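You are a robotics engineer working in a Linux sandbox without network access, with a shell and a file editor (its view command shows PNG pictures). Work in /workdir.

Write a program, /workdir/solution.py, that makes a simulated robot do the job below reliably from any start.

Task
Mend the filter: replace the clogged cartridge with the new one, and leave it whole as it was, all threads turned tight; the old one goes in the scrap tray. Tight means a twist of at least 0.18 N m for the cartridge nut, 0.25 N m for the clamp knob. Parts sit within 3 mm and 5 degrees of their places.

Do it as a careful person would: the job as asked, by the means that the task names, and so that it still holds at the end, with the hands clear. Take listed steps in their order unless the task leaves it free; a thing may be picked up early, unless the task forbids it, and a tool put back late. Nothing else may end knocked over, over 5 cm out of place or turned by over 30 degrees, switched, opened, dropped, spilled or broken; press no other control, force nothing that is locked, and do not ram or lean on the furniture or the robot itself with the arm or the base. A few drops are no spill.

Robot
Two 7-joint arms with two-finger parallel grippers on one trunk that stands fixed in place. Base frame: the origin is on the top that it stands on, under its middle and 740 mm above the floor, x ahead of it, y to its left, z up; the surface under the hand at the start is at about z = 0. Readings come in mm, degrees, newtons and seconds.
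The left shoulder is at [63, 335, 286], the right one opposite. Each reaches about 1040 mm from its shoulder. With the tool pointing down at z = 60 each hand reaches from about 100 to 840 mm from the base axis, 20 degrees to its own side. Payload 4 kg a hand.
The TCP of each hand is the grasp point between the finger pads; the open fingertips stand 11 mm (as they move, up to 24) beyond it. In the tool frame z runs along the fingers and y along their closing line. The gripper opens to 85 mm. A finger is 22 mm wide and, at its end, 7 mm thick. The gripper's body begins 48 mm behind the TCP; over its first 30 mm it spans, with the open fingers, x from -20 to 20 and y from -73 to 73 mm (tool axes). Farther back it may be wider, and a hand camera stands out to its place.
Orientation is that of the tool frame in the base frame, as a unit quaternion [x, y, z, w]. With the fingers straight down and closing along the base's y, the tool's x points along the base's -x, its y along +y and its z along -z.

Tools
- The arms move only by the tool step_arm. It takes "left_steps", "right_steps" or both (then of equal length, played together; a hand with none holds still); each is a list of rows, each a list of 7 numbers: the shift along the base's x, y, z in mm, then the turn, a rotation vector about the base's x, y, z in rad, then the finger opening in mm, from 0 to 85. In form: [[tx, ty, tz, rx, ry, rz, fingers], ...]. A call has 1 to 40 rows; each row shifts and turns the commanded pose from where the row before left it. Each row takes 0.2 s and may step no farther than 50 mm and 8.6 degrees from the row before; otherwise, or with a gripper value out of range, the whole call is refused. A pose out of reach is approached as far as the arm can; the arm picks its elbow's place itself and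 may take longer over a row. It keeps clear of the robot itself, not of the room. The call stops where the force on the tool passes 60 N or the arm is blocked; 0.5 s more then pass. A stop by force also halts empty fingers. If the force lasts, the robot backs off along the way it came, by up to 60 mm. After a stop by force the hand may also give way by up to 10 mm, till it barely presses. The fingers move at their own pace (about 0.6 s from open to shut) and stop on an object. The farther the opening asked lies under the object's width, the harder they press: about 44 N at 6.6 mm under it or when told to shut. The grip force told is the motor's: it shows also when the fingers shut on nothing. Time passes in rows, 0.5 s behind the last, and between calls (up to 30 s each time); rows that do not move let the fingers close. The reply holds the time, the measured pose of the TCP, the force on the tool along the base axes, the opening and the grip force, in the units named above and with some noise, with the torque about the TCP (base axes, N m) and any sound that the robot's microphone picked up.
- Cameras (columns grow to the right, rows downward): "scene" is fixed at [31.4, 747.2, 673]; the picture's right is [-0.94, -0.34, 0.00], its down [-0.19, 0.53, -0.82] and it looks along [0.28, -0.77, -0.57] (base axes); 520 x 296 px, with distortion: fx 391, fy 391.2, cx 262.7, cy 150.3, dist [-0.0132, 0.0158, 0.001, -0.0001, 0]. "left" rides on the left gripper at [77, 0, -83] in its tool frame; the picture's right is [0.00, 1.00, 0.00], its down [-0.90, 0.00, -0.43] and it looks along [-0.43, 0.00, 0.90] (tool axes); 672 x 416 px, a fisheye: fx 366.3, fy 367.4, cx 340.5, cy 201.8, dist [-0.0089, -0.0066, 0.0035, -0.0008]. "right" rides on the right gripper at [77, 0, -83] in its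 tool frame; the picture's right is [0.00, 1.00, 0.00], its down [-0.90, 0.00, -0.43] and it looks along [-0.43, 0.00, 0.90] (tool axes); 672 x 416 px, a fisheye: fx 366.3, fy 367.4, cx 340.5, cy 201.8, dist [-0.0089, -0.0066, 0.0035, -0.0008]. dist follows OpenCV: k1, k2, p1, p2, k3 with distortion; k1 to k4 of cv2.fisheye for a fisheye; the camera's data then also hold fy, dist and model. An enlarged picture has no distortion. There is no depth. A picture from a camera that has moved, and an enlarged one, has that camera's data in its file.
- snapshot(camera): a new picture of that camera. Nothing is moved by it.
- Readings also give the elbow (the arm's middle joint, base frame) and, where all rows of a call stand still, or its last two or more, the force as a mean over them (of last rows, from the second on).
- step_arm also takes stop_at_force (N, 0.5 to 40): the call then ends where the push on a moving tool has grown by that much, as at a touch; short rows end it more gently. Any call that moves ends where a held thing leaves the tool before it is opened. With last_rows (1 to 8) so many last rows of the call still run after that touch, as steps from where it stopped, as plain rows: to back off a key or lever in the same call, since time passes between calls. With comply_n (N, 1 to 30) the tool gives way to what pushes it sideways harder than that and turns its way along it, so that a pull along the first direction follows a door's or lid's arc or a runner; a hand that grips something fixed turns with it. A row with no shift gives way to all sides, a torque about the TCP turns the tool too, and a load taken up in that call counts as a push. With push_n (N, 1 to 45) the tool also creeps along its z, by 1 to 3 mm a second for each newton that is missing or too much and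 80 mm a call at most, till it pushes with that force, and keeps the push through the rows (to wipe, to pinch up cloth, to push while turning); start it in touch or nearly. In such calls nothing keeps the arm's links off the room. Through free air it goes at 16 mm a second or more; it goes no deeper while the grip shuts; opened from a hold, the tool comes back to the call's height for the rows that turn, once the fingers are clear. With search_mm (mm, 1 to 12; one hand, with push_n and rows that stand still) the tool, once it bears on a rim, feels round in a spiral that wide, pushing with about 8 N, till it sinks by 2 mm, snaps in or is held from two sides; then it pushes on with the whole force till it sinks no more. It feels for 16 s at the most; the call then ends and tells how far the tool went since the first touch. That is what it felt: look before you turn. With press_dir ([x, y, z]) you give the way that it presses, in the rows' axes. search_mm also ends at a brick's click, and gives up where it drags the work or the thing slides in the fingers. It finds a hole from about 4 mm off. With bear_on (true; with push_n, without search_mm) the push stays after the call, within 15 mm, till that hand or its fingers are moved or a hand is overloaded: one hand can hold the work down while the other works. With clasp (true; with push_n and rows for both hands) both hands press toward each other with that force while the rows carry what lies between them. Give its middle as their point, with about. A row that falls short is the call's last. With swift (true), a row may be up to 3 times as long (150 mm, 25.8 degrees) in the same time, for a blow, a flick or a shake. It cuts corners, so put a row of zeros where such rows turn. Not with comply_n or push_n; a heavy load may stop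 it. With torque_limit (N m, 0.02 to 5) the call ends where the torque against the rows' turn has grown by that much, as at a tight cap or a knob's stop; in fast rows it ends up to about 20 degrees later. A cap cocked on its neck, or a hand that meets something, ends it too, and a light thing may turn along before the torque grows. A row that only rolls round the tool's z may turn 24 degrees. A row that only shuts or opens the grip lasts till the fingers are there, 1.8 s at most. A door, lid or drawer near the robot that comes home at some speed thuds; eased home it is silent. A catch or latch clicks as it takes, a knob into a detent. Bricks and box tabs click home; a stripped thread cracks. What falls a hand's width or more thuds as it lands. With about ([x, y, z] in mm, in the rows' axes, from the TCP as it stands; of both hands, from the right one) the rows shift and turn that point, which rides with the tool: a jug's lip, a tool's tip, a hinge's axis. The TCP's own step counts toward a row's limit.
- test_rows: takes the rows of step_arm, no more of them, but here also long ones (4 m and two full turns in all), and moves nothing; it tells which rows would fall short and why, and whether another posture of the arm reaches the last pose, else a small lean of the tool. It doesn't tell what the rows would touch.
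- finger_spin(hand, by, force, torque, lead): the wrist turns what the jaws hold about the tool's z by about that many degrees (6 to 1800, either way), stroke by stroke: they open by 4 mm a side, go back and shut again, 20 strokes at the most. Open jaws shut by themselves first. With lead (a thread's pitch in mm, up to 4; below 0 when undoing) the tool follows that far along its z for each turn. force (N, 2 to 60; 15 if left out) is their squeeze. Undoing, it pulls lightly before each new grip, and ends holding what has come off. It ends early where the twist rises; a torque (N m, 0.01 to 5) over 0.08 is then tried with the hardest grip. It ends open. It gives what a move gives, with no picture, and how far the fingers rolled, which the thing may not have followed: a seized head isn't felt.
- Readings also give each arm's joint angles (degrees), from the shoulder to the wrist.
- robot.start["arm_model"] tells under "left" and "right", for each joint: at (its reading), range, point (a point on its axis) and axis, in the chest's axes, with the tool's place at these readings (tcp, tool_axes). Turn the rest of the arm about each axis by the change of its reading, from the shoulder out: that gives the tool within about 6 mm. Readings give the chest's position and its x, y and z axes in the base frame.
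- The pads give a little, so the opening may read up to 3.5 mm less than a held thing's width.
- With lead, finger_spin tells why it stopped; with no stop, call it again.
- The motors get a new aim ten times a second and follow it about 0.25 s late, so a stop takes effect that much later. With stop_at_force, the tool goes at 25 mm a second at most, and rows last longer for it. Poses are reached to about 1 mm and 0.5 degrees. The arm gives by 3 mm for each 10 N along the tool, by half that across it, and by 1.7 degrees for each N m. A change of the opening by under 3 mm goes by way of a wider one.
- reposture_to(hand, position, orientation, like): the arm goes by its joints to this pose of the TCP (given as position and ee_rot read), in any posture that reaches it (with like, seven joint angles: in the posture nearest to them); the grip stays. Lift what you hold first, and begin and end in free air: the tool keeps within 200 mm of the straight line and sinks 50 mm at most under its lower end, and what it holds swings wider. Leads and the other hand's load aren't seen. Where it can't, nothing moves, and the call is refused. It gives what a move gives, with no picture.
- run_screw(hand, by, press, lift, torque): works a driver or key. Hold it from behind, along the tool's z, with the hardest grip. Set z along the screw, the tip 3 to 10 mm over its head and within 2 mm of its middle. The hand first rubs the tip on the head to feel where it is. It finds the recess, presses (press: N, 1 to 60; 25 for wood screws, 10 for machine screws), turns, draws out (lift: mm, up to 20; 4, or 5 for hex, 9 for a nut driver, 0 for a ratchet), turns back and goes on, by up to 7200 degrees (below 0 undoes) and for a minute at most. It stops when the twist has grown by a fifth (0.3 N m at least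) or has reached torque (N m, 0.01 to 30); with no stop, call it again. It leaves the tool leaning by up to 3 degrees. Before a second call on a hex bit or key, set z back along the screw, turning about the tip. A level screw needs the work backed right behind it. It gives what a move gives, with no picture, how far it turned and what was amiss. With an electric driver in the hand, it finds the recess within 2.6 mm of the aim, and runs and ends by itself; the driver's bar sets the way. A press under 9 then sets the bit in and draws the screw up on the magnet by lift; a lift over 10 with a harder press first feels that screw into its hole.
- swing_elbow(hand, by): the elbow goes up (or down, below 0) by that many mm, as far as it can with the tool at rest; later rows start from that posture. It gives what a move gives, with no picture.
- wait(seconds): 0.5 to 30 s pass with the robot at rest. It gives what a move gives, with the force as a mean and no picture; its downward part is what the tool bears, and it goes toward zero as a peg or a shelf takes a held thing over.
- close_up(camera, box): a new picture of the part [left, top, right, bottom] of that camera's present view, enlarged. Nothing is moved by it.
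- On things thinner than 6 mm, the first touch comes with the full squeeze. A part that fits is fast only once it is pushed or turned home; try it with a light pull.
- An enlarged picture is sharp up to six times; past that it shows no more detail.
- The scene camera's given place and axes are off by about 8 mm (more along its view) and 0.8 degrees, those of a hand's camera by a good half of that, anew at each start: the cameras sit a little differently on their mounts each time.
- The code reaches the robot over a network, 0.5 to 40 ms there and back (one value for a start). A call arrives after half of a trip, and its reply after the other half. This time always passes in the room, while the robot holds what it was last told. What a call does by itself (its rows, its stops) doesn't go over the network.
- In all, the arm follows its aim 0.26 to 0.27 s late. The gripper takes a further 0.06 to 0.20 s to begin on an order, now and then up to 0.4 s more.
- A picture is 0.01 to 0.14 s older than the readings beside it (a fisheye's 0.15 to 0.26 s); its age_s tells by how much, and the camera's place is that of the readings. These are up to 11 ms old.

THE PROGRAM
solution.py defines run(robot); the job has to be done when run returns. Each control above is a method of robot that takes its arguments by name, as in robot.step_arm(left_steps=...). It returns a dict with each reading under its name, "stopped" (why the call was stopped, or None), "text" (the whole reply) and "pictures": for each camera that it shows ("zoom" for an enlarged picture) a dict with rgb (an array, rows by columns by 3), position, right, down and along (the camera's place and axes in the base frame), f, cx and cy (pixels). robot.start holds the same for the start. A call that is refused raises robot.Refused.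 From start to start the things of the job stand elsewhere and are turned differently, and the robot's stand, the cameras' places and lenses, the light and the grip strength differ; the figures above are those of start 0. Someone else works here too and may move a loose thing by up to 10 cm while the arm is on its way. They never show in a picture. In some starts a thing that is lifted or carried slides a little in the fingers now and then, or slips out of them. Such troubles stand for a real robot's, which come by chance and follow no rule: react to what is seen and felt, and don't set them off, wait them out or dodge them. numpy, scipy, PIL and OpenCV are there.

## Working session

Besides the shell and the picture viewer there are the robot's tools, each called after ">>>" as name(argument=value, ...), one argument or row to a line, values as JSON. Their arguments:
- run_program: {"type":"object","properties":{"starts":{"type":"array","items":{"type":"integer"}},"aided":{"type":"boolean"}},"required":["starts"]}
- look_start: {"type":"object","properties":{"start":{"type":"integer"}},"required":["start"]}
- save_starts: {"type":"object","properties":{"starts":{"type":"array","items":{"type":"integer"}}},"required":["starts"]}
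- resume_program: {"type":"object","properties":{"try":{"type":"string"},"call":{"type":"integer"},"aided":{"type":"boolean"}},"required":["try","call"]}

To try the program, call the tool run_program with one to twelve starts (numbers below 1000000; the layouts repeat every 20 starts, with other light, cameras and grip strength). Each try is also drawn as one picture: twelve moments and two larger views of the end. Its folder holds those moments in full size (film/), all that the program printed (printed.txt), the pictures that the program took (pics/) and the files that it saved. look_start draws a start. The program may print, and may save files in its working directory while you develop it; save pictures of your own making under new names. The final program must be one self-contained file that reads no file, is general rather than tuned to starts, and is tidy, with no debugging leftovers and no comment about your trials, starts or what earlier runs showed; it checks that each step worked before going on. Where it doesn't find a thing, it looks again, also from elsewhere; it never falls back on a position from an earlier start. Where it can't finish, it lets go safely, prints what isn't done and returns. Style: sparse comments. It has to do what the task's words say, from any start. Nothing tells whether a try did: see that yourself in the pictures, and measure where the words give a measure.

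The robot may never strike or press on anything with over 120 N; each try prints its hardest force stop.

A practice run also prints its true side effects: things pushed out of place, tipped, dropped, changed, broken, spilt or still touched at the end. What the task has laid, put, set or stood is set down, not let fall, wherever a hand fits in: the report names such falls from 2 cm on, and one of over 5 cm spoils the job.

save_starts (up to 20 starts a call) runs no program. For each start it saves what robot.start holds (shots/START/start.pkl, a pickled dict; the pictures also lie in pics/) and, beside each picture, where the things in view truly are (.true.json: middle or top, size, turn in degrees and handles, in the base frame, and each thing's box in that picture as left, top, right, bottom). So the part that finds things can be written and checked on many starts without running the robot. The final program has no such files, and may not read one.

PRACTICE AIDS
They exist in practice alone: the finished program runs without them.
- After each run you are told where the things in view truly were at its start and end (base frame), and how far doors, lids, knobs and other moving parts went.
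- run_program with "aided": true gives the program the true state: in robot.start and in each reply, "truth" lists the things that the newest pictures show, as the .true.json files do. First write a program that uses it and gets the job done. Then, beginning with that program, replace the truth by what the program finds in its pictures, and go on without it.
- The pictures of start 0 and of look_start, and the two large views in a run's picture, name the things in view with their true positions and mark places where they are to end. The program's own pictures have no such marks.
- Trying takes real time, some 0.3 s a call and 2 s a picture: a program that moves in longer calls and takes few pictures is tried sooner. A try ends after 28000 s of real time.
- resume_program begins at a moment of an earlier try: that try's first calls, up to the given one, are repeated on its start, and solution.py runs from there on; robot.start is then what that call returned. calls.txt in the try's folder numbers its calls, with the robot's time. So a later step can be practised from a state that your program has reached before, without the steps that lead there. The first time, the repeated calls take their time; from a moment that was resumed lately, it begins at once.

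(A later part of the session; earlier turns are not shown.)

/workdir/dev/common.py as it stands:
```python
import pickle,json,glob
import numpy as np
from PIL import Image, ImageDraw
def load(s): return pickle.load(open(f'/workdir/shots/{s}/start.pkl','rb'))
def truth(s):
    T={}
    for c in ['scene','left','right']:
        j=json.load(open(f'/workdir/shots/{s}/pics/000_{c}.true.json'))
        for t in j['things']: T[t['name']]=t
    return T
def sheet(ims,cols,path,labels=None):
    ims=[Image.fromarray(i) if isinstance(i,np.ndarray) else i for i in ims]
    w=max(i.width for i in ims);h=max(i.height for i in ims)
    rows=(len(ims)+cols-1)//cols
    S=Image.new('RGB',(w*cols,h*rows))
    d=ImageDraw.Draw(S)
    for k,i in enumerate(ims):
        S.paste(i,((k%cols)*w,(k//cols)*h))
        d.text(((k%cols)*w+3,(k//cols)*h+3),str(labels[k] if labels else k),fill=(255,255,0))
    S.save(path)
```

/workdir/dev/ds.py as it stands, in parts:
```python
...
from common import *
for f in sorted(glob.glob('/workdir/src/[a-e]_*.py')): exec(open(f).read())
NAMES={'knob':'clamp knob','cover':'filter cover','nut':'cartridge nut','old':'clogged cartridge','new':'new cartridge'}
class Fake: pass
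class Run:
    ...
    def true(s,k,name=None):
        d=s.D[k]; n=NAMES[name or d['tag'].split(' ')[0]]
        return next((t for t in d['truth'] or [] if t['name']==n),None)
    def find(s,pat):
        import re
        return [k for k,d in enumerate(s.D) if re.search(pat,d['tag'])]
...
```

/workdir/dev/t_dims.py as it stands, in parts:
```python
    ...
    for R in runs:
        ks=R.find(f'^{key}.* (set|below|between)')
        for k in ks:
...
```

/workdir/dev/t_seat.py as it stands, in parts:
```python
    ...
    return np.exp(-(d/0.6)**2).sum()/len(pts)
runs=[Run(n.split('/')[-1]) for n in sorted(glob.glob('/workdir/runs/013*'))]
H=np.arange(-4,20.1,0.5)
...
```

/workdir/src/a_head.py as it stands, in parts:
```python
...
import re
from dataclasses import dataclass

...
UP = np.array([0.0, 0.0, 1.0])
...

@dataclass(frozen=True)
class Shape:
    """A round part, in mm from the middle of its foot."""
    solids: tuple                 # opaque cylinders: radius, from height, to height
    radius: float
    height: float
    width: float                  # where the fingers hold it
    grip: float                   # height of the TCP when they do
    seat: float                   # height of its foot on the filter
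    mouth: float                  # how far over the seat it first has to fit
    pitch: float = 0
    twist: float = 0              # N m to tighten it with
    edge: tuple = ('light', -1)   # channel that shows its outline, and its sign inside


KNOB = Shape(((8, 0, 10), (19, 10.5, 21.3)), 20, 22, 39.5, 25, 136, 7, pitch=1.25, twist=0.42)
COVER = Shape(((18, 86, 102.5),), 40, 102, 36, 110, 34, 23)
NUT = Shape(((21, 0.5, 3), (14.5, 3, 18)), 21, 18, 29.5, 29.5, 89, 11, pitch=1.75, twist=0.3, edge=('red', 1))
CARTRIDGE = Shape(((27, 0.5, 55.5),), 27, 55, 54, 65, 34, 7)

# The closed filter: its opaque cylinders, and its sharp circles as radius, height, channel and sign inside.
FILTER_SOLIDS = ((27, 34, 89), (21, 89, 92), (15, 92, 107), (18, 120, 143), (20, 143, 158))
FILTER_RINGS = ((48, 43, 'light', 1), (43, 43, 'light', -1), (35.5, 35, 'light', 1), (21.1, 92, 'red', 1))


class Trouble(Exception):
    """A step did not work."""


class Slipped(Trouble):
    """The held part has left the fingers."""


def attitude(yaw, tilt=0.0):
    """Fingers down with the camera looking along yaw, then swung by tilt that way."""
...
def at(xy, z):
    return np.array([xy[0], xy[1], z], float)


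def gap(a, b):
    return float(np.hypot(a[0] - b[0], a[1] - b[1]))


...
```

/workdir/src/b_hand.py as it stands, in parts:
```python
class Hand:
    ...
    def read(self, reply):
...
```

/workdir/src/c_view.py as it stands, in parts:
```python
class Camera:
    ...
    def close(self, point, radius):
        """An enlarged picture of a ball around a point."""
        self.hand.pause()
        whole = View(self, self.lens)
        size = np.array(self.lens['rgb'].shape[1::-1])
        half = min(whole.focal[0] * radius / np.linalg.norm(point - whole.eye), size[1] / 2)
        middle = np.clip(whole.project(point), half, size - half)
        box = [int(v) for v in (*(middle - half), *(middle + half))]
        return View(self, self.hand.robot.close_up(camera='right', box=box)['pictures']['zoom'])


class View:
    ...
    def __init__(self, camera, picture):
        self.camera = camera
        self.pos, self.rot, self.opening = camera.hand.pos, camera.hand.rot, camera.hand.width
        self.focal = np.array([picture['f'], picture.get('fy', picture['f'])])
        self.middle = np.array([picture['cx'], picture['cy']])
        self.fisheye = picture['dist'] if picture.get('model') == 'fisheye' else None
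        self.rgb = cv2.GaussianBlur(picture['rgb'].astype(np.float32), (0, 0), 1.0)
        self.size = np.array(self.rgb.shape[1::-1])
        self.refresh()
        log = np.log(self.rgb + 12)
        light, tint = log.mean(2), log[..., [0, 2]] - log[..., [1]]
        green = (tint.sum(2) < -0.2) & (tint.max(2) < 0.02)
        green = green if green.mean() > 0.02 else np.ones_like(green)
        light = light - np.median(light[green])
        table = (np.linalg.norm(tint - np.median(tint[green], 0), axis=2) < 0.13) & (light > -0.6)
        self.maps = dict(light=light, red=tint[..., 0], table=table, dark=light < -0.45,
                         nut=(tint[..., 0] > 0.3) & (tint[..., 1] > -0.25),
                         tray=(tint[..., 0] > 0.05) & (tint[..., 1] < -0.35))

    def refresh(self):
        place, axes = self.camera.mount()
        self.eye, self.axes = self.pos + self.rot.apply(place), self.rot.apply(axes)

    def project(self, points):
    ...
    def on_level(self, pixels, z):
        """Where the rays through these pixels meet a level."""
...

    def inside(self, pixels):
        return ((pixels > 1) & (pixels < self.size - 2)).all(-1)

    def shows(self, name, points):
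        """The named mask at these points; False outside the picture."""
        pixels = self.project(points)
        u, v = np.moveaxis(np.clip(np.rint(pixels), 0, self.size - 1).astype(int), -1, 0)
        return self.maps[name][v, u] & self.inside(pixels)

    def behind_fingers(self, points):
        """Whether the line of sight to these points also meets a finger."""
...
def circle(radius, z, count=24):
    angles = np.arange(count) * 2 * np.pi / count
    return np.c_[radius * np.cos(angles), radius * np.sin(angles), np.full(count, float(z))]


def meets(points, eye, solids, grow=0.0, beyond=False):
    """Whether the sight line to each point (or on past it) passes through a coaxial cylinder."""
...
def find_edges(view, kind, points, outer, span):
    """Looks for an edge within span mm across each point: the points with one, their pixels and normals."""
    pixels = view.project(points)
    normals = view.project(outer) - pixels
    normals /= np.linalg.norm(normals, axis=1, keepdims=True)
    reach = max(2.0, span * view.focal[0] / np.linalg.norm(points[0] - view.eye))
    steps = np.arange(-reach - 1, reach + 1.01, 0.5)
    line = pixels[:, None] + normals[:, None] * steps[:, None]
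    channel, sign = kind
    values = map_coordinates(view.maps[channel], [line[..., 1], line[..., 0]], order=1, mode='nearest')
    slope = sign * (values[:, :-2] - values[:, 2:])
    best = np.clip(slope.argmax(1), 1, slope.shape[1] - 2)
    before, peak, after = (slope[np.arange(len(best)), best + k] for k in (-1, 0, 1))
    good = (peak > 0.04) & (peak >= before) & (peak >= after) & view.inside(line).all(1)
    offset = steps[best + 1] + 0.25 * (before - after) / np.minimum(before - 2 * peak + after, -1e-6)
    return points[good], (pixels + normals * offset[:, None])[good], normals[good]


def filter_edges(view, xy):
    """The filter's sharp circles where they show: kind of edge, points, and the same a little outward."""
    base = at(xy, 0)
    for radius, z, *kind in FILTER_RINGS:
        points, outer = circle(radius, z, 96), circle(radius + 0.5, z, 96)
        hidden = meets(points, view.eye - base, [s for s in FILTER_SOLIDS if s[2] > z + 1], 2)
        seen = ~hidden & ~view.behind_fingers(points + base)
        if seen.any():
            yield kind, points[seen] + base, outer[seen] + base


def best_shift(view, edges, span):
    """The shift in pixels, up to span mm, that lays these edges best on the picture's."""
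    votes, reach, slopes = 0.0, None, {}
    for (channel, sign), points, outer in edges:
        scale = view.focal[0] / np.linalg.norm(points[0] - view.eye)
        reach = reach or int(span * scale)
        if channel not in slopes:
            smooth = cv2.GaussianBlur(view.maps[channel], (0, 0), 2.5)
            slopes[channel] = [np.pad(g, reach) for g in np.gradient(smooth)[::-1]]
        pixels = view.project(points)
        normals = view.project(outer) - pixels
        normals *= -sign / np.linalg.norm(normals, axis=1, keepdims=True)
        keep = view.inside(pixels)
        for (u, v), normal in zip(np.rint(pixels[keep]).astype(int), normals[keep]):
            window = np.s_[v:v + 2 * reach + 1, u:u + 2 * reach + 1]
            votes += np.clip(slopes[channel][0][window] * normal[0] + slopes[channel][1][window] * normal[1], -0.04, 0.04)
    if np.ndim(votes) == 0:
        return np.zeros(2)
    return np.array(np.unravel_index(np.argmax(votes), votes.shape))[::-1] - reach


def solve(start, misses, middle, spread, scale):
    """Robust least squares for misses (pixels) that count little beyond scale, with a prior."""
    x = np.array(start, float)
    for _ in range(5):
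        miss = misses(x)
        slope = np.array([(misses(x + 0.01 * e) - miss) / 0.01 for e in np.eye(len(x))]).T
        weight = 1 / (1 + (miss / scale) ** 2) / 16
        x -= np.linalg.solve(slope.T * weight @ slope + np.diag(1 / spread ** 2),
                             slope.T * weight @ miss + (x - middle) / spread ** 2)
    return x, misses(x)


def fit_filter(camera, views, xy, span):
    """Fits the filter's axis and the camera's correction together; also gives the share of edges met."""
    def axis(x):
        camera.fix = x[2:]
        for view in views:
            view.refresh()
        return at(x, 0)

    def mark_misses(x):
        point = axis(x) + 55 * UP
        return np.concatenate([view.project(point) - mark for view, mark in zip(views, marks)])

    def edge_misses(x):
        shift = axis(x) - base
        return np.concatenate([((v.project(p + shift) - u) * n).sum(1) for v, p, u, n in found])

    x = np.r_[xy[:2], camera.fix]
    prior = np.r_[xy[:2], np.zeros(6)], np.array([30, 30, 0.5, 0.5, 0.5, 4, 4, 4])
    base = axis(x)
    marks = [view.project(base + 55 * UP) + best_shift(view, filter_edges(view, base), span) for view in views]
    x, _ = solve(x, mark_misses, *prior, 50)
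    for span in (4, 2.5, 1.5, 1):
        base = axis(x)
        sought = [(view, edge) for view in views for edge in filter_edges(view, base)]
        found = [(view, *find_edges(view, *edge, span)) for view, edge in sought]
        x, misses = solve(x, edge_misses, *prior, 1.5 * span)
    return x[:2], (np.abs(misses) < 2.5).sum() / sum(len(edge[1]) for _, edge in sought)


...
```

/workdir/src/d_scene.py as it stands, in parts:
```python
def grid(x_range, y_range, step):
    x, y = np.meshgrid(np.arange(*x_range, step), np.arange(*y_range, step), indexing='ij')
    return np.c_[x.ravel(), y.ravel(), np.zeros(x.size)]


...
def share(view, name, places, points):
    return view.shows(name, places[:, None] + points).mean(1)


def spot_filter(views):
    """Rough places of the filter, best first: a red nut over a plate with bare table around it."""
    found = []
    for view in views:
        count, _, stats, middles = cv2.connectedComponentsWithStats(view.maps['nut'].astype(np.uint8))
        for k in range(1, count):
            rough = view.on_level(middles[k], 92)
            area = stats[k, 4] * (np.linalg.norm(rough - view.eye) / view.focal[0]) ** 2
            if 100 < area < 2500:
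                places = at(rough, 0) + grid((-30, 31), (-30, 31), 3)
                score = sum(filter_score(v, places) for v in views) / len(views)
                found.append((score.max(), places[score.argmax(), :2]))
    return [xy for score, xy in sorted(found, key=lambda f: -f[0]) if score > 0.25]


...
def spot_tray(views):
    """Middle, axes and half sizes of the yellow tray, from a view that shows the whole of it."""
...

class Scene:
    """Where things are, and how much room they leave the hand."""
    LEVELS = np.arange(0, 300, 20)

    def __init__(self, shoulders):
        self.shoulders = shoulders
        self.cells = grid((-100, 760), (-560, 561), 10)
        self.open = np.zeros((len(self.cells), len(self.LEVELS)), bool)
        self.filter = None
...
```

View /workdir/view/a.png

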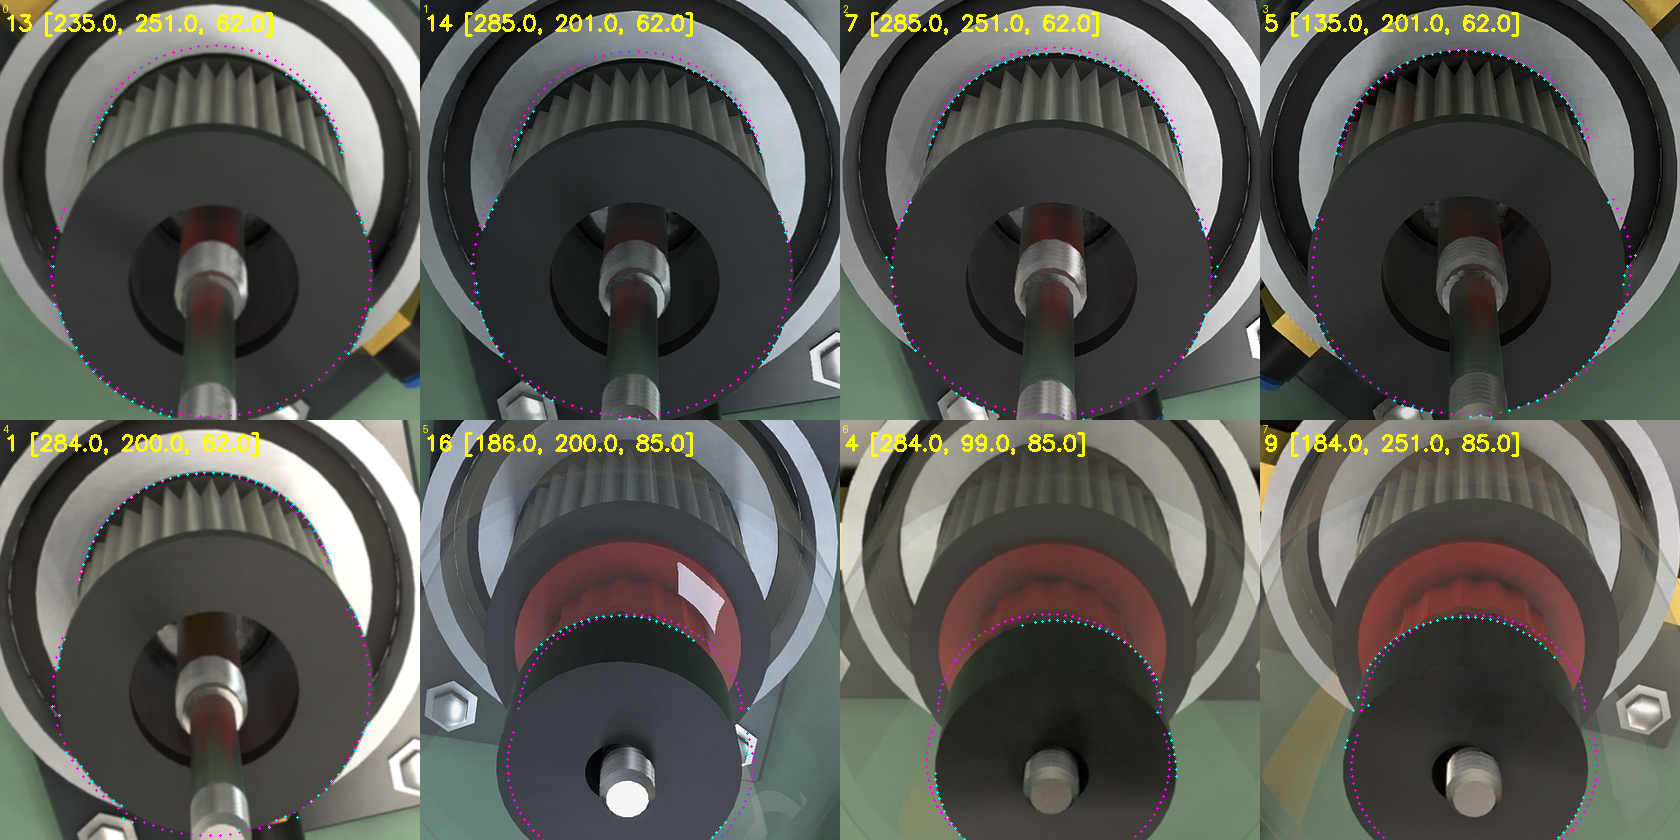

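```bash
cd /workdir && cp -r src src_old && python - <<'EOF'
p='src/a_head.py'; s=open(p).read()
a=s.index('@dataclass'); b=s.index('# The closed filter')
s=s[:a]+'''@dataclass(frozen=True)
class Part:
    """A round part, in mm from the middle of its foot."""
    name: str
    solids: tuple                 # opaque cylinders: radius, from height, to height
    radius: float
    height: float
    width: float                  # where the fingers hold it
    grip: float                   # height of the TCP when they do
    seat: float                   # height of its foot on the filter
    mouth: float                  # how far over the seat it first has to fit
    pitch: float = 0
    twist: float = 0              # N m to tighten it with
    colour: str = 'dark'
    edge: tuple = ('light', -1)   # channel that shows its outline, and its sign inside

    @property
    def core(self):
        """Height of the middle of the solid that the fingers hold."""
        return sum(self.solids[-1][1:]) / 2

    @property
    def opening(self):
        return min(85, self.width + 28)


KNOB = Part('clamp knob', ((8, 0, 10), (19, 10.5, 21.3)), 20, 22, 39.5, 25, 136, 7, pitch=1.25, twist=0.42)
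COVER = Part('cover', ((18, 86, 102.5),), 40, 102, 36, 110, 34, 23)
NUT = Part('cartridge nut', ((21, 0.5, 3), (14.5, 3, 18)), 21, 18, 29.5, 29.5, 89, 11, pitch=1.75, twist=0.3,
           colour='nut', edge=('red', 1))
OLD = Part('clogged cartridge', ((27, 0.5, 55.5),), 27, 55, 54, 65, 34, 7, colour='thing')
NEW = replace(OLD, name='new cartridge')

'''+s[b:]
s=s.replace('import dataclass','import dataclass, replace')
open(p,'w').write(s)

p='src/c_view.py'; s=open(p).read()
a=s.index("        self.maps = dict("); b=s.index("    def refresh")
s=s[:a]+'''        tray = (tint[..., 0] > 0.05) & (tint[..., 1] < -0.35) & (light > -0.9)
        self.maps = dict(light=light, red=tint[..., 0], table=table, tray=tray, thing=~table & ~tray,
                         dark=(light < -0.3) & ~table, nut=(tint[..., 0] > 0.3) & (tint[..., 1] > -0.25))

'''+s[b:]
s=s.replace('''    def inside(self, pixels):''','''    def scale(self, point):
        """Pixels to a mm at a point."""
        return self.focal[0] / np.linalg.norm(point - self.eye)

    def inside(self, pixels):''')
s=s.replace("whole.focal[0] * radius / np.linalg.norm(point - whole.eye)","radius * whole.scale(point)")
s=s.replace("span * view.focal[0] / np.linalg.norm(points[0] - view.eye))","span * view.scale(points[0]))")
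s=s.replace('''        scale = view.focal[0] / np.linalg.norm(points[0] - view.eye)
        reach = reach or int(span * scale)
''','''        reach = reach or int(span * view.scale(points[0]))
''')
s=s.replace('''def filter_edges(view, xy):''','''def filter_edges(view, base):''').replace('''    base = at(xy, 0)
    for radius, z, *kind''','''    for radius, z, *kind''')
s=s.replace('''def best_shift(''','''def part_edges(part, view, foot):
    """The end circles of an upright part, where they bound it in a view."""
    ends = [(r, z) for r, low, high in part.solids for z in (low, high)]
    points, outer = (np.concatenate([circle(r + grow, z, 96) for r, z in ends]) for grow in (0, 0.3))
    seen = ~meets(outer, view.eye - foot, part.solids, beyond=True) & ~view.behind_fingers(points + foot)
    if seen.any():
        yield part.edge, points[seen] + foot, outer[seen] + foot


def best_shift(''')
a=s.index("def solve(")
s=s[:a]+'''def solve(start, misses, middle, spread, scale):
    """Robust least squares for misses (mm) that count little beyond scale, with a prior."""
    x = np.array(start, float)
    for _ in range(5):
        miss = misses(x)
        slope = np.array([(misses(x + 0.01 * e) - miss) / 0.01 for e in np.eye(len(x))]).T
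        weight = 1.5 / (1 + (miss / scale) ** 2)
        x -= np.linalg.solve(slope.T * weight @ slope + np.diag(1 / spread ** 2),
                             slope.T * weight @ miss + (x - middle) / spread ** 2)
    return x, misses(x)


def fit_edges(views, edges, place, core, x, prior, span):
    """Fits values x so that the edges of a thing at place(x) meet the pictures'; also gives the share met."""
    def mark_misses(x):
        point = place(x) + core * UP
        return np.concatenate([(v.project(point) - mark) / v.scale(point) for v, mark in zip(views, marks)])

    def edge_misses(x):
        shift = place(x) - foot
        return np.concatenate([((v.project(p + shift) - u) * n).sum(1) / v.scale(foot + core * UP) for v, p, u, n in found])

    foot = place(x)
    marks = [view.project(foot + core * UP) + best_shift(view, edges(view, foot), span) for view in views]
    x, _ = solve(x, mark_misses, *prior, 10)
    for span in (4, 2.5, 1.5, 1):
        foot = place(x)
        sought = [(view, edge) for view in views for edge in edges(view, foot)]
        found = [(view, *find_edges(view, *edge, span)) for view, edge in sought]
        if sum(len(points) for _, points, _, _ in found) < 10:
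            return x, 0.0
        x, misses = solve(x, edge_misses, *prior, 0.35 * span)
    return x, (np.abs(misses) < 0.9).sum() / sum(len(edge[1]) for _, edge in sought)


def fit_filter(camera, views, xy, span):
    """The filter's axis, fitted together with the camera's correction."""
    def place(x):
        camera.fix = x[2:]
        for view in views:
            view.refresh()
        return at(x, 0)

    prior = np.r_[xy, np.zeros(6)], np.array([30, 30, 0.5, 0.5, 0.5, 4, 4, 4])
    x, met = fit_edges(views, filter_edges, place, 55, np.r_[xy, camera.fix], prior, span)
    return x[:2], met


def fit_part(part, views, foot, spread, span):
    """The place of an upright part's foot."""
    return fit_edges(views, partial(part_edges, part), np.array, part.core, foot, (foot, np.array(spread)), span)
'''
open(p,'w').write(s)
p='src/a_head.py'; s=open(p).read()
s=s.replace('import dataclass, replace\n','import dataclass, replace\nfrom functools import partial\n'); open(p,'w').write(s)

p='src/d_scene.py'; s=open(p).read()
s=s.replace("stats[k, 4] * (np.linalg.norm(rough - view.eye) / view.focal[0]) ** 2","stats[k, 4] / view.scale(rough) ** 2")
s=s.replace('''class Scene:''','''def spot_part(part, view):
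    """Rough places of lone things of a part's size and colour, each with a score."""
    radius, low, high = part.solids[-1]
    places = grid((-100, 760), (-560, 561), 6) + part.core * UP
    places = places[view.shows(part.colour, places[:, None] + circle(0.7 * radius, 0, 4)).sum(1) > 1]
    places = places[(np.hypot(*(places - view.eye)[:, :2].T) < 1.3 * (view.eye[2] - part.core)) & ~view.behind_fingers(places)]
    covered = share(view, part.colour, places, np.r_[circle(0.6 * radius, 0, 12), circle(0.8 * radius, 0, 12)])
    reach = part.solids[0][0] if part is NUT else radius
    rings = [circle(reach + grow, 0) for grow in (6, 6 + 0.35 * (high - low), 6 + 0.35 * (high - low))]
    alone = sum(share(view, name, places, np.concatenate(rings)) for name in ('table', 'tray'))
    score, found = covered * alone ** 2, []
    for k in np.argsort(-score)[:np.sum(score > 0.2)]:
        if all(gap(places[k], xy) > 35 for _, xy in found):
            found.append((score[k], places[k, :2]))
    return found


class Scene:''')
open(p,'w').write(s)
EOF
cat > dev/t_fit.py <<'EOF'
from ds import *
runs=[Run(n.split('/')[-1]) for n in sorted(glob.glob('/workdir/runs/013*')) if 'start12' not in n]
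rng=np.random.default_rng(0)
for R in runs:
    old=R.cam.fix.copy(); R.cam.fix=np.zeros(6); V=[R.view(k) for k in range(4,9)]
    c=np.array(truth(int(R.name[9:]))['filter cover']['centre'][:2])
    xy,q=fit_filter(R.cam,V[:1],spot_filter([R.view(k) for k in range(4)])[0],22); xy2,q2=fit_filter(R.cam,V,xy,12)
    print(R.name,np.round(xy2-c,2),round(q,2),round(q2,2),np.round(R.cam.fix-old,2),np.round(spot_tray([R.view(k) for k in range(4)])[2]))
for key,part in (('knob',KNOB),('cover',COVER),('nut',NUT),('new',NEW),('old',OLD)):
  for tag,span in (('set|below',20),('between',10)):
    E=[];M=[]
    for R in runs:
        for k in R.find(f'^{key}.* ({tag})'):
            t=R.true(k); c=at(t['centre'],4 if key=='old' else 0); v=R.view(k)
            x,met=fit_part(part,[v],c+[*rng.uniform(-.7,.7,2)*span,0],(20,20,.01),span)
            if met<0.7: print('  low',R.name,k,np.round(x-c,1),round(met,2))
            else: E.append(gap(x,c)); M.append(met)
    if E: print(key,tag,len(E),np.round(np.percentile(E,[50,100]),2),np.round(np.percentile(M,[0,50]),2))
# wrong parts
for key,part in (('knob',KNOB),('cover',COVER),('new',NEW)):
  for other in ('knob','cover','new','nut'):
    if other!=key:
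        M=[]
        for R in runs[:6]:
            for k in R.find(f'^{other}.* below'):
                v=R.view(k); t=R.true(k); c=v.on_level(v.project(at(t['centre'],{'knob':16,'cover':94,'new':28,'nut':9}[other])),part.core)
                M.append(fit_part(part,[v],at(c,0),(20,20,.01),20)[1])
        print('wrong',key,other,np.round(max(M),2))
EOF
cd dev && sed -i "s/glob.glob('\/workdir\/src\/\[a-e\]_\*.py')/glob.glob('\/workdir\/src\/[a-d]_*.py')/" ds.py && time python t_fit.py
```

```text
013_start1 [-0.12  0.1 ] 1.0 0.97 [-0.    0.03 -0.06  0.1   0.01  0.  ] [82. 72.]
013_start13 [-0.06  0.08] 0.98 0.98 [ 0.   -0.05  0.11 -0.16 -0.01 -0.01] [82. 72.]
013_start14 [ 0.24 -0.12] 1.0 0.99 [ 0.01  0.01 -0.01  0.02 -0.02  0.  ] [71. 81.]
013_start16 [-0.15  0.  ] 0.99 0.99 [-0.   -0.03  0.06 -0.09 -0.    0.02] [81. 71.]
013_start2 [0.04 0.04] 1.0 0.99 [ 0.   -0.    0.03 -0.01 -0.01  0.  ] [72. 82.]
013_start4 [-0.06 -0.07] 1.0 0.98 [-0.    0.    0.03  0.01  0.    0.01] [82. 72.]
013_start5 [0.05 0.07] 0.95 0.98 [ 0.    0.01 -0.02  0.03 -0.02  0.01] [72. 83.]
013_start6 [-0.04  0.13] 0.99 0.98 [ 0.   -0.04  0.09 -0.14 -0.01  0.01] [71. 81.]
013_start7 [-0.14 -0.  ] 1.0 0.99 [ 0.    0.03 -0.07  0.11 -0.    0.01] [81. 72.]
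013_start8 [0.01 0.13] 0.99 0.99 [-0.    0.02 -0.05  0.07  0.    0.  ] [81. 71.]
013_start9 [-0.09  0.02] 0.98 0.97 [ 0.   -0.    0.01 -0.02 -0.01  0.02] [73. 78.]
knob set|below 20 [0.53 0.89] [0.88 0.97]
knob between 9 [0.54 0.81] [0.93 0.98]
cover set|below 19 [0.52 1.06] [1. 1.]
cover between 9 [0.65 1.33] [0.93 1.  ]
nut set|below 21 [0.57 1.02] [1. 1.]
  low 013_start7 34 [-2.2  6.9  0. ] 0.0
nut between 10 [0.65 1.03] [0.98 1.  ]
new set|below 10 [0.7  0.95] [0.83 1.  ]
new between 10 [0.82 1.47] [0.77 0.98]
old set|below 10 [0.79 1.14] [0.8  0.98]
wrong knob cover 0.34
wrong knob new 0.55
wrong knob nut 0.49
wrong cover knob 0.23
wrong cover new 0.61
wrong cover nut 0.18
wrong new knob 0.25
wrong new cover 0.43
wrong new nut 0.2
real	1m1.057s
user	0m59.247s
sys	0m0.797s
```

```bash
cd /workdir && cat > dev/t_spot.py <<'EOF'
from ds import *
runs=[Run(n.split('/')[-1]) for n in sorted(glob.glob('/workdir/runs/013*')) if 'start12' not in n]
t0=time.time();n=0
for R in runs:
    T=truth(int(R.name[9:])); c=T['new cartridge']['centre']; fix=R.cam.fix; R.cam.fix=np.zeros(6); out=[]
    for k in range(4):
        F=spot_part(NEW,R.view(k)); n+=1
        out.append(' '.join(f"{'*' if gap(xy,c)<20 else 'f' if gap(xy,R.axis)<90 else ''}{s:.2f}"+(f'({gap(xy,c):.0f})' if gap(xy,c)<20 else '') for s,xy in F))
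    print(R.name[9:],' | '.join(out)); R.cam.fix=fix
print((time.time()-t0)/n)
for key,part in (('knob',KNOB),('cover',COVER),('nut',NUT),('new',NEW)):
    out=[]
    for R in runs:
        for k in R.find(f'^{key}.* wide'):
            c=R.true(k)['centre']; F=spot_part(part,R.view(k))
            out.append(' '.join(f"{'*' if gap(xy,c)<20 else 'f' if gap(xy,R.axis)<90 else ''}{s:.2f}"+(f'({gap(xy,c):.0f})' if gap(xy,c)<20 else '') for s,xy in F))
    print(key,' | '.join(out))
R=Run('013_start5')
for k in range(36,len(R.D)):
    v=R.view(k)
    for key,part in (('knob',KNOB),('cover',COVER),('nut',NUT),('old',OLD)):
        t=R.true(k,key); print(k,key,t and t['centre'],[(round(s,2),*xy.round()) for s,xy in spot_part(part,v)][:4])
EOF
cd dev && time python t_spot.py | sed 's/np.float64//g'
```

```text
1 0.69 0.54 0.44 0.39 f0.37 *0.33(17) f0.30 0.28 0.28 0.28 f0.25 0.22 0.22 | 0.69 *0.63(15) 0.44 f0.33 0.31 0.31 0.30 f0.28 0.26 0.24 0.22 f0.22 | *0.72(4) 0.44 f0.36 f0.33 0.31 f0.30 0.25 0.24 0.21 | *0.72(4) 0.44 0.44 0.37 0.33 f0.33 f0.33 0.32 f0.30 0.28 0.27 0.25 0.23 0.22 0.20
13 *0.72(14) 0.56 0.49 0.48 0.37 f0.36 f0.34 0.32 0.30 0.29 f0.29 0.28 f0.22 0.22 0.21 f0.20 | *0.74(13) 0.58 0.54 f0.41 0.36 f0.34 0.31 0.30 0.30 0.25 f0.21 0.20 | *0.87(4) f0.39 f0.36 0.33 f0.33 0.33 0.30 0.28 0.26 f0.24 0.24 0.23 | *1.00(4) 0.39 f0.36 0.34 0.34 f0.33 f0.33 0.30 0.30 0.29 f0.28 0.27 0.23 0.22 0.21
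14 0.72 *0.65(4) 0.46 0.43 0.38 f0.37 f0.36 0.36 0.31 0.30 f0.27 f0.27 0.26 0.24 0.22 0.21 f0.21 | 0.67 f0.41 f0.37 0.31 0.30 f0.28 0.26 0.23 f0.22 f0.21 0.20 | f0.34 0.34 f0.33 f0.31 0.31 f0.30 0.28 *0.27(15) 0.25 0.22 | *0.84(8) 0.44 0.43 f0.36 0.35 0.34 f0.33 f0.31 f0.31 0.30 0.26 0.21 0.21 0.21
16 *0.72(8) 0.56 0.40 f0.39 0.37 0.37 f0.36 0.36 f0.28 0.28 0.26 0.24 0.24 0.22 0.22 0.21 0.20 | f0.37 f0.34 f0.32 0.31 0.30 0.30 0.28 0.25 0.22 0.22 | 0.39 f0.36 f0.34 0.31 f0.31 f0.28 0.28 0.27 0.27 0.26 0.24 0.20 | *0.79(15) 0.39 f0.36 0.34 f0.33 f0.33 f0.32 0.31 0.30 0.25 0.23 0.22 0.20 0.20 0.20
2 *0.67(3) 0.67 0.48 0.43 0.39 0.37 f0.36 f0.34 0.33 0.32 0.31 0.30 0.28 f0.24 0.23 f0.22 | 0.56 0.43 f0.36 0.34 0.34 f0.31 0.30 f0.26 f0.22 | 0.44 0.36 f0.34 f0.33 f0.33 f0.33 0.31 0.30 0.21 0.21 0.20 | *0.82(15) 0.44 0.36 f0.36 f0.34 f0.33 f0.33 0.30 0.29 0.28 0.28 0.22 0.22 0.20
4 *0.82(11) 0.67 0.52 0.37 0.37 0.35 f0.34 f0.33 0.31 0.30 f0.29 0.28 0.28 0.27 0.26 0.23 0.22 f0.22 0.21 | *0.82(14) f0.48 0.39 0.35 0.34 0.34 f0.33 f0.30 0.29 f0.24 0.22 | *0.87(1) 0.37 0.37 0.35 0.32 f0.32 f0.32 0.31 f0.31 f0.30 0.22 0.20 | *0.92(6) 0.46 0.39 0.36 f0.34 f0.33 f0.33 f0.31 0.30 0.30 0.30 0.24 0.21 0.21 0.20 0.20 0.20
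5 *0.77(11) 0.42 0.42 f0.37 0.36 0.34 f0.27 0.27 0.26 0.24 f0.21 0.21 0.20 | *0.77(7) 0.43 0.33 0.28 f0.28 f0.26 | *0.82(2) f0.34 f0.32 0.30 0.26 0.23 0.23 | *1.00(2) 0.34 0.34 f0.33 0.32 f0.31 f0.30 0.27 0.26 f0.24 0.23 0.21
6 0.72 0.46 0.37 0.35 f0.34 f0.31 0.31 f0.28 0.28 0.28 0.27 0.27 0.25 0.24 f0.23 0.22 0.21 f0.21 0.20 0.20 | *0.82(19) 0.65 f0.36 0.36 0.34 f0.33 0.31 *0.28(17) 0.28 f0.28 f0.24 f0.23 0.22 | *1.00(7) f0.34 0.34 0.34 f0.33 0.31 f0.30 f0.29 0.28 | *0.84(7) 0.46 0.44 f0.36 0.36 f0.33 f0.33 0.31 0.30 f0.30 0.30 0.24 0.22 0.22 0.22 0.21
7 *0.82(9) 0.56 0.48 f0.41 f0.39 0.37 0.37 0.36 0.34 0.31 0.28 f0.23 0.23 f0.22 0.22 0.22 | *0.84(12) 0.65 f0.39 0.37 f0.34 0.34 0.33 0.30 0.30 f0.28 0.21 f0.21 0.20 | *1.00(4) f0.37 f0.36 f0.36 0.36 0.30 0.29 0.27 f0.24 0.21 0.21 | *0.89(4) 0.43 f0.34 0.34 f0.34 0.33 f0.31 f0.29 0.29 0.29 0.28 0.26 0.23 0.22 0.21
8 *0.79(13) 0.65 0.44 0.36 f0.36 0.36 f0.36 0.34 0.33 0.32 0.28 0.27 0.26 0.22 0.22 0.21 | 0.56 f0.37 *0.35(20) 0.33 f0.33 0.28 f0.24 0.21 | *0.48(12) 0.34 f0.33 f0.33 f0.31 f0.31 0.28 0.27 0.23 | *0.79(4) 0.41 0.34 f0.33 f0.32 f0.31 f0.31 0.28 0.27 0.27 0.27 0.22 0.22 0.21 0.21 0.20 0.20
9 *0.72(10) 0.43 0.42 0.34 f0.34 f0.33 0.32 0.28 0.27 0.24 0.24 0.24 f0.22 | *0.79(9) 0.48 f0.34 0.34 f0.34 0.34 f0.27 0.21 | *0.92(3) f0.40 f0.39 0.33 f0.33 0.31 f0.23 0.22 | *1.00(6) f0.34 0.33 f0.33 0.33 0.32 0.31 f0.31 f0.30 0.25 0.24 0.23 0.21 0.20 0.20
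0.29552945765582
knob *1.00(4) f0.39 f0.27 f0.22 0.22 | *1.00(1) 0.23 0.23 f0.22 | *0.97(4) f0.26 f0.26 f0.22 0.20 | *0.97(4) 0.78 0.61 f0.32 0.23 0.23 | *1.00(4) f0.27 0.20 | *1.00(3) f0.33 f0.28 f0.28 0.24 f0.20 | *1.00(2) 0.69 f0.31 f0.28 f0.26 0.25 | *1.00(4) f0.27 f0.21 0.21 | *0.91(4) 0.84 0.61 f0.30 0.28 0.23
cover *1.00(3) 0.65 0.57 0.54 0.42 0.38 0.35 0.35 0.34 0.30 0.20 | *0.95(5) 0.93 0.71 0.70 0.63 0.58 0.54 0.52 0.48 0.39 0.34 f0.27 0.27 0.23 0.21 0.20 | *1.00(2) 0.85 0.61 0.58 0.52 0.50 0.34 0.28 0.22 | 0.67 *0.55(6) 0.51 0.29 0.24 0.24 0.20 | *0.95(1) 0.43 0.37 0.26 0.21 0.20 | *1.00(2) 0.74 0.58 0.56 0.56 0.49 0.49 0.44 0.33 0.33 0.32 0.31 0.29 0.24 0.23 | *0.97(4) 0.79 0.36 0.27 0.24 | *1.00(4) 0.82 0.79 0.59 0.58 0.57 0.49 0.42 0.40 0.39 0.29 0.28 0.28 | *0.74(6) 0.67 0.60 0.58 0.46 0.46 0.46 0.36 0.22 0.20
nut *1.00(2) | *0.96(5) | *1.00(2) | *1.00(1) | *1.00(3) | *1.00(4) | *1.00(4) | *1.00(2) | *1.00(1) | *1.00(4) | *1.00(2)
new *0.60(5) 0.58 0.41 f0.32 f0.28 0.23 0.21 | *0.76(9) 0.46 0.43 0.37 0.34 f0.33 f0.28 f0.26 0.26 0.24 0.22 0.21 f0.20 | *0.79(10) 0.53 f0.50 0.47 0.34 0.33 f0.27 f0.24 f0.24 | *0.72(4) 0.67 0.32 0.31 0.25 0.24 | 0.79 *0.67(6) 0.63 f0.36 0.31 0.27 f0.23 f0.22 f0.22 0.20 | *0.72(8) 0.58 0.48 0.48 0.31 f0.29 f0.28 0.26 0.24 0.24 f0.22 | *0.77(7) 0.67 f0.32 0.28 0.28 f0.28 0.25 0.24 0.21 | *0.84(10) 0.79 0.58 f0.41 0.32 f0.31 0.27 0.21 f0.21 | *0.79(15) 0.71 f0.39 0.32 f0.30 0.29 0.25 f0.24 f0.22 | *0.82(13) 0.67 0.56 f0.40 0.31 f0.28 0.27 f0.26 0.23 f0.21
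36 knob [176.0, -10.0, 11.0] [((0.5), (278.0), (250.0)), ((0.32), (110.0), (262.0)), ((0.27), (182.0), (262.0))]
36 cover [371.0, -249.0, 51.0] [((0.42), (290.0), (262.0)), ((0.31), (218.0), (274.0))]
36 nut [276.0, 246.0, 9.0] [((1.0), (278.0), (250.0))]
36 old [99.0, -128.0, 32.0] [((0.67), (278.0), (250.0)), ((0.41), (176.0), (256.0)), ((0.32), (98.0), (334.0))]
37 knob [176.0, -10.0, 11.0] [((1.0), (176.0), (-8.0)), ((0.87), (182.0), (-104.0)), ((0.69), (146.0), (-92.0)), ((0.59), (278.0), (244.0))]
37 cover [371.0, -249.0, 51.0] [((0.96), (194.0), (40.0)), ((0.77), (182.0), (-32.0)), ((0.67), (278.0), (244.0)), ((0.35), (302.0), (64.0))]
37 nut [276.0, 246.0, 9.0] [((1.0), (278.0), (244.0))]
37 old [99.0, -128.0, 32.0] [((0.75), (272.0), (244.0)), ((0.67), (176.0), (-2.0)), ((0.39), (170.0), (250.0)), ((0.34), (170.0), (154.0))]
38 knob [176.0, -10.0, 11.0] [((0.96), (176.0), (-14.0)), ((0.82), (398.0), (-260.0)), ((0.53), (44.0), (-80.0)), ((0.52), (20.0), (-176.0))]
38 cover [371.0, -249.0, 51.0] [((1.0), (368.0), (-248.0)), ((0.83), (182.0), (-38.0)), ((0.67), (56.0), (-182.0)), ((0.5), (128.0), (-140.0))]
38 nut [276.0, 246.0, 9.0] []
38 old [99.0, -128.0, 32.0] [((0.83), (398.0), (-260.0)), ((0.76), (92.0), (-128.0)), ((0.5), (170.0), (-14.0)), ((0.39), (164.0), (136.0))]
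39 knob [176.0, -10.0, 11.0] [((1.0), (176.0), (-8.0)), ((0.87), (380.0), (-278.0)), ((0.71), (14.0), (-194.0)), ((0.62), (278.0), (238.0))]
39 cover [371.0, -249.0, 51.0] [((0.89), (374.0), (-248.0)), ((0.88), (206.0), (-26.0)), ((0.67), (290.0), (178.0)), ((0.58), (68.0), (-176.0))]
39 nut [276.0, 246.0, 9.0] [((0.89), (278.0), (244.0))]
39 old [99.0, -128.0, 32.0] [((1.0), (278.0), (232.0)), ((0.79), (374.0), (-272.0)), ((0.54), (182.0), (-14.0)), ((0.41), (176.0), (136.0))]
40 knob [176.0, -10.0, 11.0] [((1.0), (176.0), (-8.0)), ((0.87), (98.0), (-224.0)), ((0.78), (80.0), (-74.0)), ((0.76), (134.0), (-230.0))]
40 cover [371.0, -249.0, 51.0] [((0.92), (200.0), (4.0)), ((0.74), (158.0), (-182.0)), ((0.71), (92.0), (-62.0)), ((0.6), (122.0), (-170.0))]
40 nut [276.0, 246.0, 9.0] [((1.0), (278.0), (244.0))]
40 old [99.0, -128.0, 32.0] [((1.0), (278.0), (238.0)), ((0.67), (104.0), (-128.0)), ((0.54), (182.0), (-14.0)), ((0.37), (356.0), (-188.0))]
41 knob [176.0, -10.0, 11.0] [((1.0), (176.0), (-8.0)), ((0.87), (116.0), (-230.0)), ((0.87), (50.0), (-104.0)), ((0.79), (26.0), (-176.0))]
41 cover [371.0, -249.0, 51.0] [((0.96), (182.0), (16.0)), ((0.89), (374.0), (-248.0)), ((0.85), (140.0), (-170.0)), ((0.83), (92.0), (-158.0))]
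41 nut [276.0, 246.0, 9.0] [((1.0), (272.0), (244.0))]
41 old [99.0, -128.0, 32.0] [((0.83), (272.0), (244.0)), ((0.83), (398.0), (-308.0)), ((0.67), (104.0), (-116.0)), ((0.5), (176.0), (-2.0))]
real	0m21.968s
user	0m19.839s
sys	0m2.288s
```

```bash
cd /workdir && python - <<'EOF'
p='src/d_scene.py'; s=open(p).read()
a=s.index('def spot_part'); b=s.index('class Scene')
s=s[:a]+'''def spot_part(part, views):
    """Rough places, best first, of lone things of a part's size and colour that no view sees through."""
    radius, low, high = part.solids[-1]
    inner = np.r_[circle(0.6 * radius, part.core, 12), circle(0.8 * radius, part.core, 12)]
    outer = np.concatenate([circle(max(s[0] for s in part.solids) + 6 + k * (high - low), part.core) for k in (0, 0.3)])
    places = grid((-100, 760), (-560, 561), 6)
    for view in views:
        places = places[share(view, 'bare', places, inner[::3]) < 0.55]
    scores = np.array([share(v, part.colour, places, inner) * share(v, 'bare', places, outer) ** 2 for v in views])
    solid = np.mean([1 - share(v, 'bare', places, inner) for v in views], 0)
    score, found = np.sort(scores, 0)[-2:].mean(0) * solid ** 2, []
    for k in np.argsort(-score)[:np.sum(score > 0.2)]:
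        if all(gap(places[k], xy) > 40 for _, xy in found):
            found.append((score[k], places[k, :2]))
    return found


'''+s[b:]
open(p,'w').write(s)
p='src/c_view.py'; s=open(p).read()
s=s.replace("tray=tray, thing=~table & ~tray,","tray=tray, bare=table | tray, thing=~table & ~tray,")
open(p,'w').write(s)
EOF
cat > dev/t_spot.py <<'EOF'
from ds import *
runs=[Run(n.split('/')[-1]) for n in sorted(glob.glob('/workdir/runs/013*')) if 'start12' not in n]
t0=time.time();n=0
def show(F,c,ax): return ' '.join(f"{'*' if gap(xy,c)<20 else 'f' if gap(xy,ax)<90 else ''}{s:.2f}"+(f'({gap(xy,c):.0f})' if gap(xy,c)<20 else f'[{xy[0]:.0f},{xy[1]:.0f}]') for s,xy in F[:4])+f' n={len(F)}'
for R in runs:
    T=truth(int(R.name[9:])); c=T['new cartridge']['centre']; fix=R.cam.fix; R.cam.fix=np.zeros(6)
    print(R.name[9:],show(spot_part(NEW,[R.view(k) for k in range(4)]),c,R.axis)); R.cam.fix=fix; n+=1
print((time.time()-t0)/n)
R=Run('013_start5'); V=[R.view(k) for k in range(38,42)]
for key,part in (('knob',KNOB),('cover',COVER),('nut',NUT),('old',OLD)):
    print(key,show(spot_part(part,V),R.true(38,key)['centre'],R.axis))
EOF
cd dev && python t_spot.py; python ds.py 013_start5 '^$' 4 500
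```

```text
1 *0.71(4) 0.33[74,-296] 0.29[74,304] 0.24[566,-128] n=8
13 *0.90(4) 0.29[86,-308] 0.28[86,304] 0.27[506,70] n=8
14 *0.63(8) 0.31[74,-308] 0.29[464,118] 0.28[80,298] n=8
16 *0.64(8) f0.30[224,142] 0.29[494,-74] 0.28[86,304] n=8
2 *0.54(9) 0.32[86,-296] 0.29[86,310] 0.26[524,-26] n=10
4 *0.82(1) 0.31[86,-302] 0.31[80,304] 0.27[548,-56] n=9
5 *0.86(5) 0.26[356,-86] f0.26[164,148] 0.22[80,-302] n=7
6 *0.88(7) 0.30[86,-308] 0.28[452,64] 0.27[86,292] n=9
7 *0.92(4) f0.31[254,190] 0.31[80,304] 0.31[80,-314] n=8
8 *0.61(4) 0.30[80,-308] 0.28[458,-38] 0.25[80,304] n=10
9 *0.85(6) f0.28[218,196] 0.27[398,70] 0.26[86,-308] n=7
1.724668112668124
knob *1.00(2) 0.55[278,244] 0.38[110,-128] f0.26[104,136] n=4
cover *0.98(3) 0.33[110,-116] 0.22[56,16] n=3
nut *0.94(3) n=1
old 0.60[278,238] *0.52(1) 0.27[86,-308] f0.26[164,142] n=9
```

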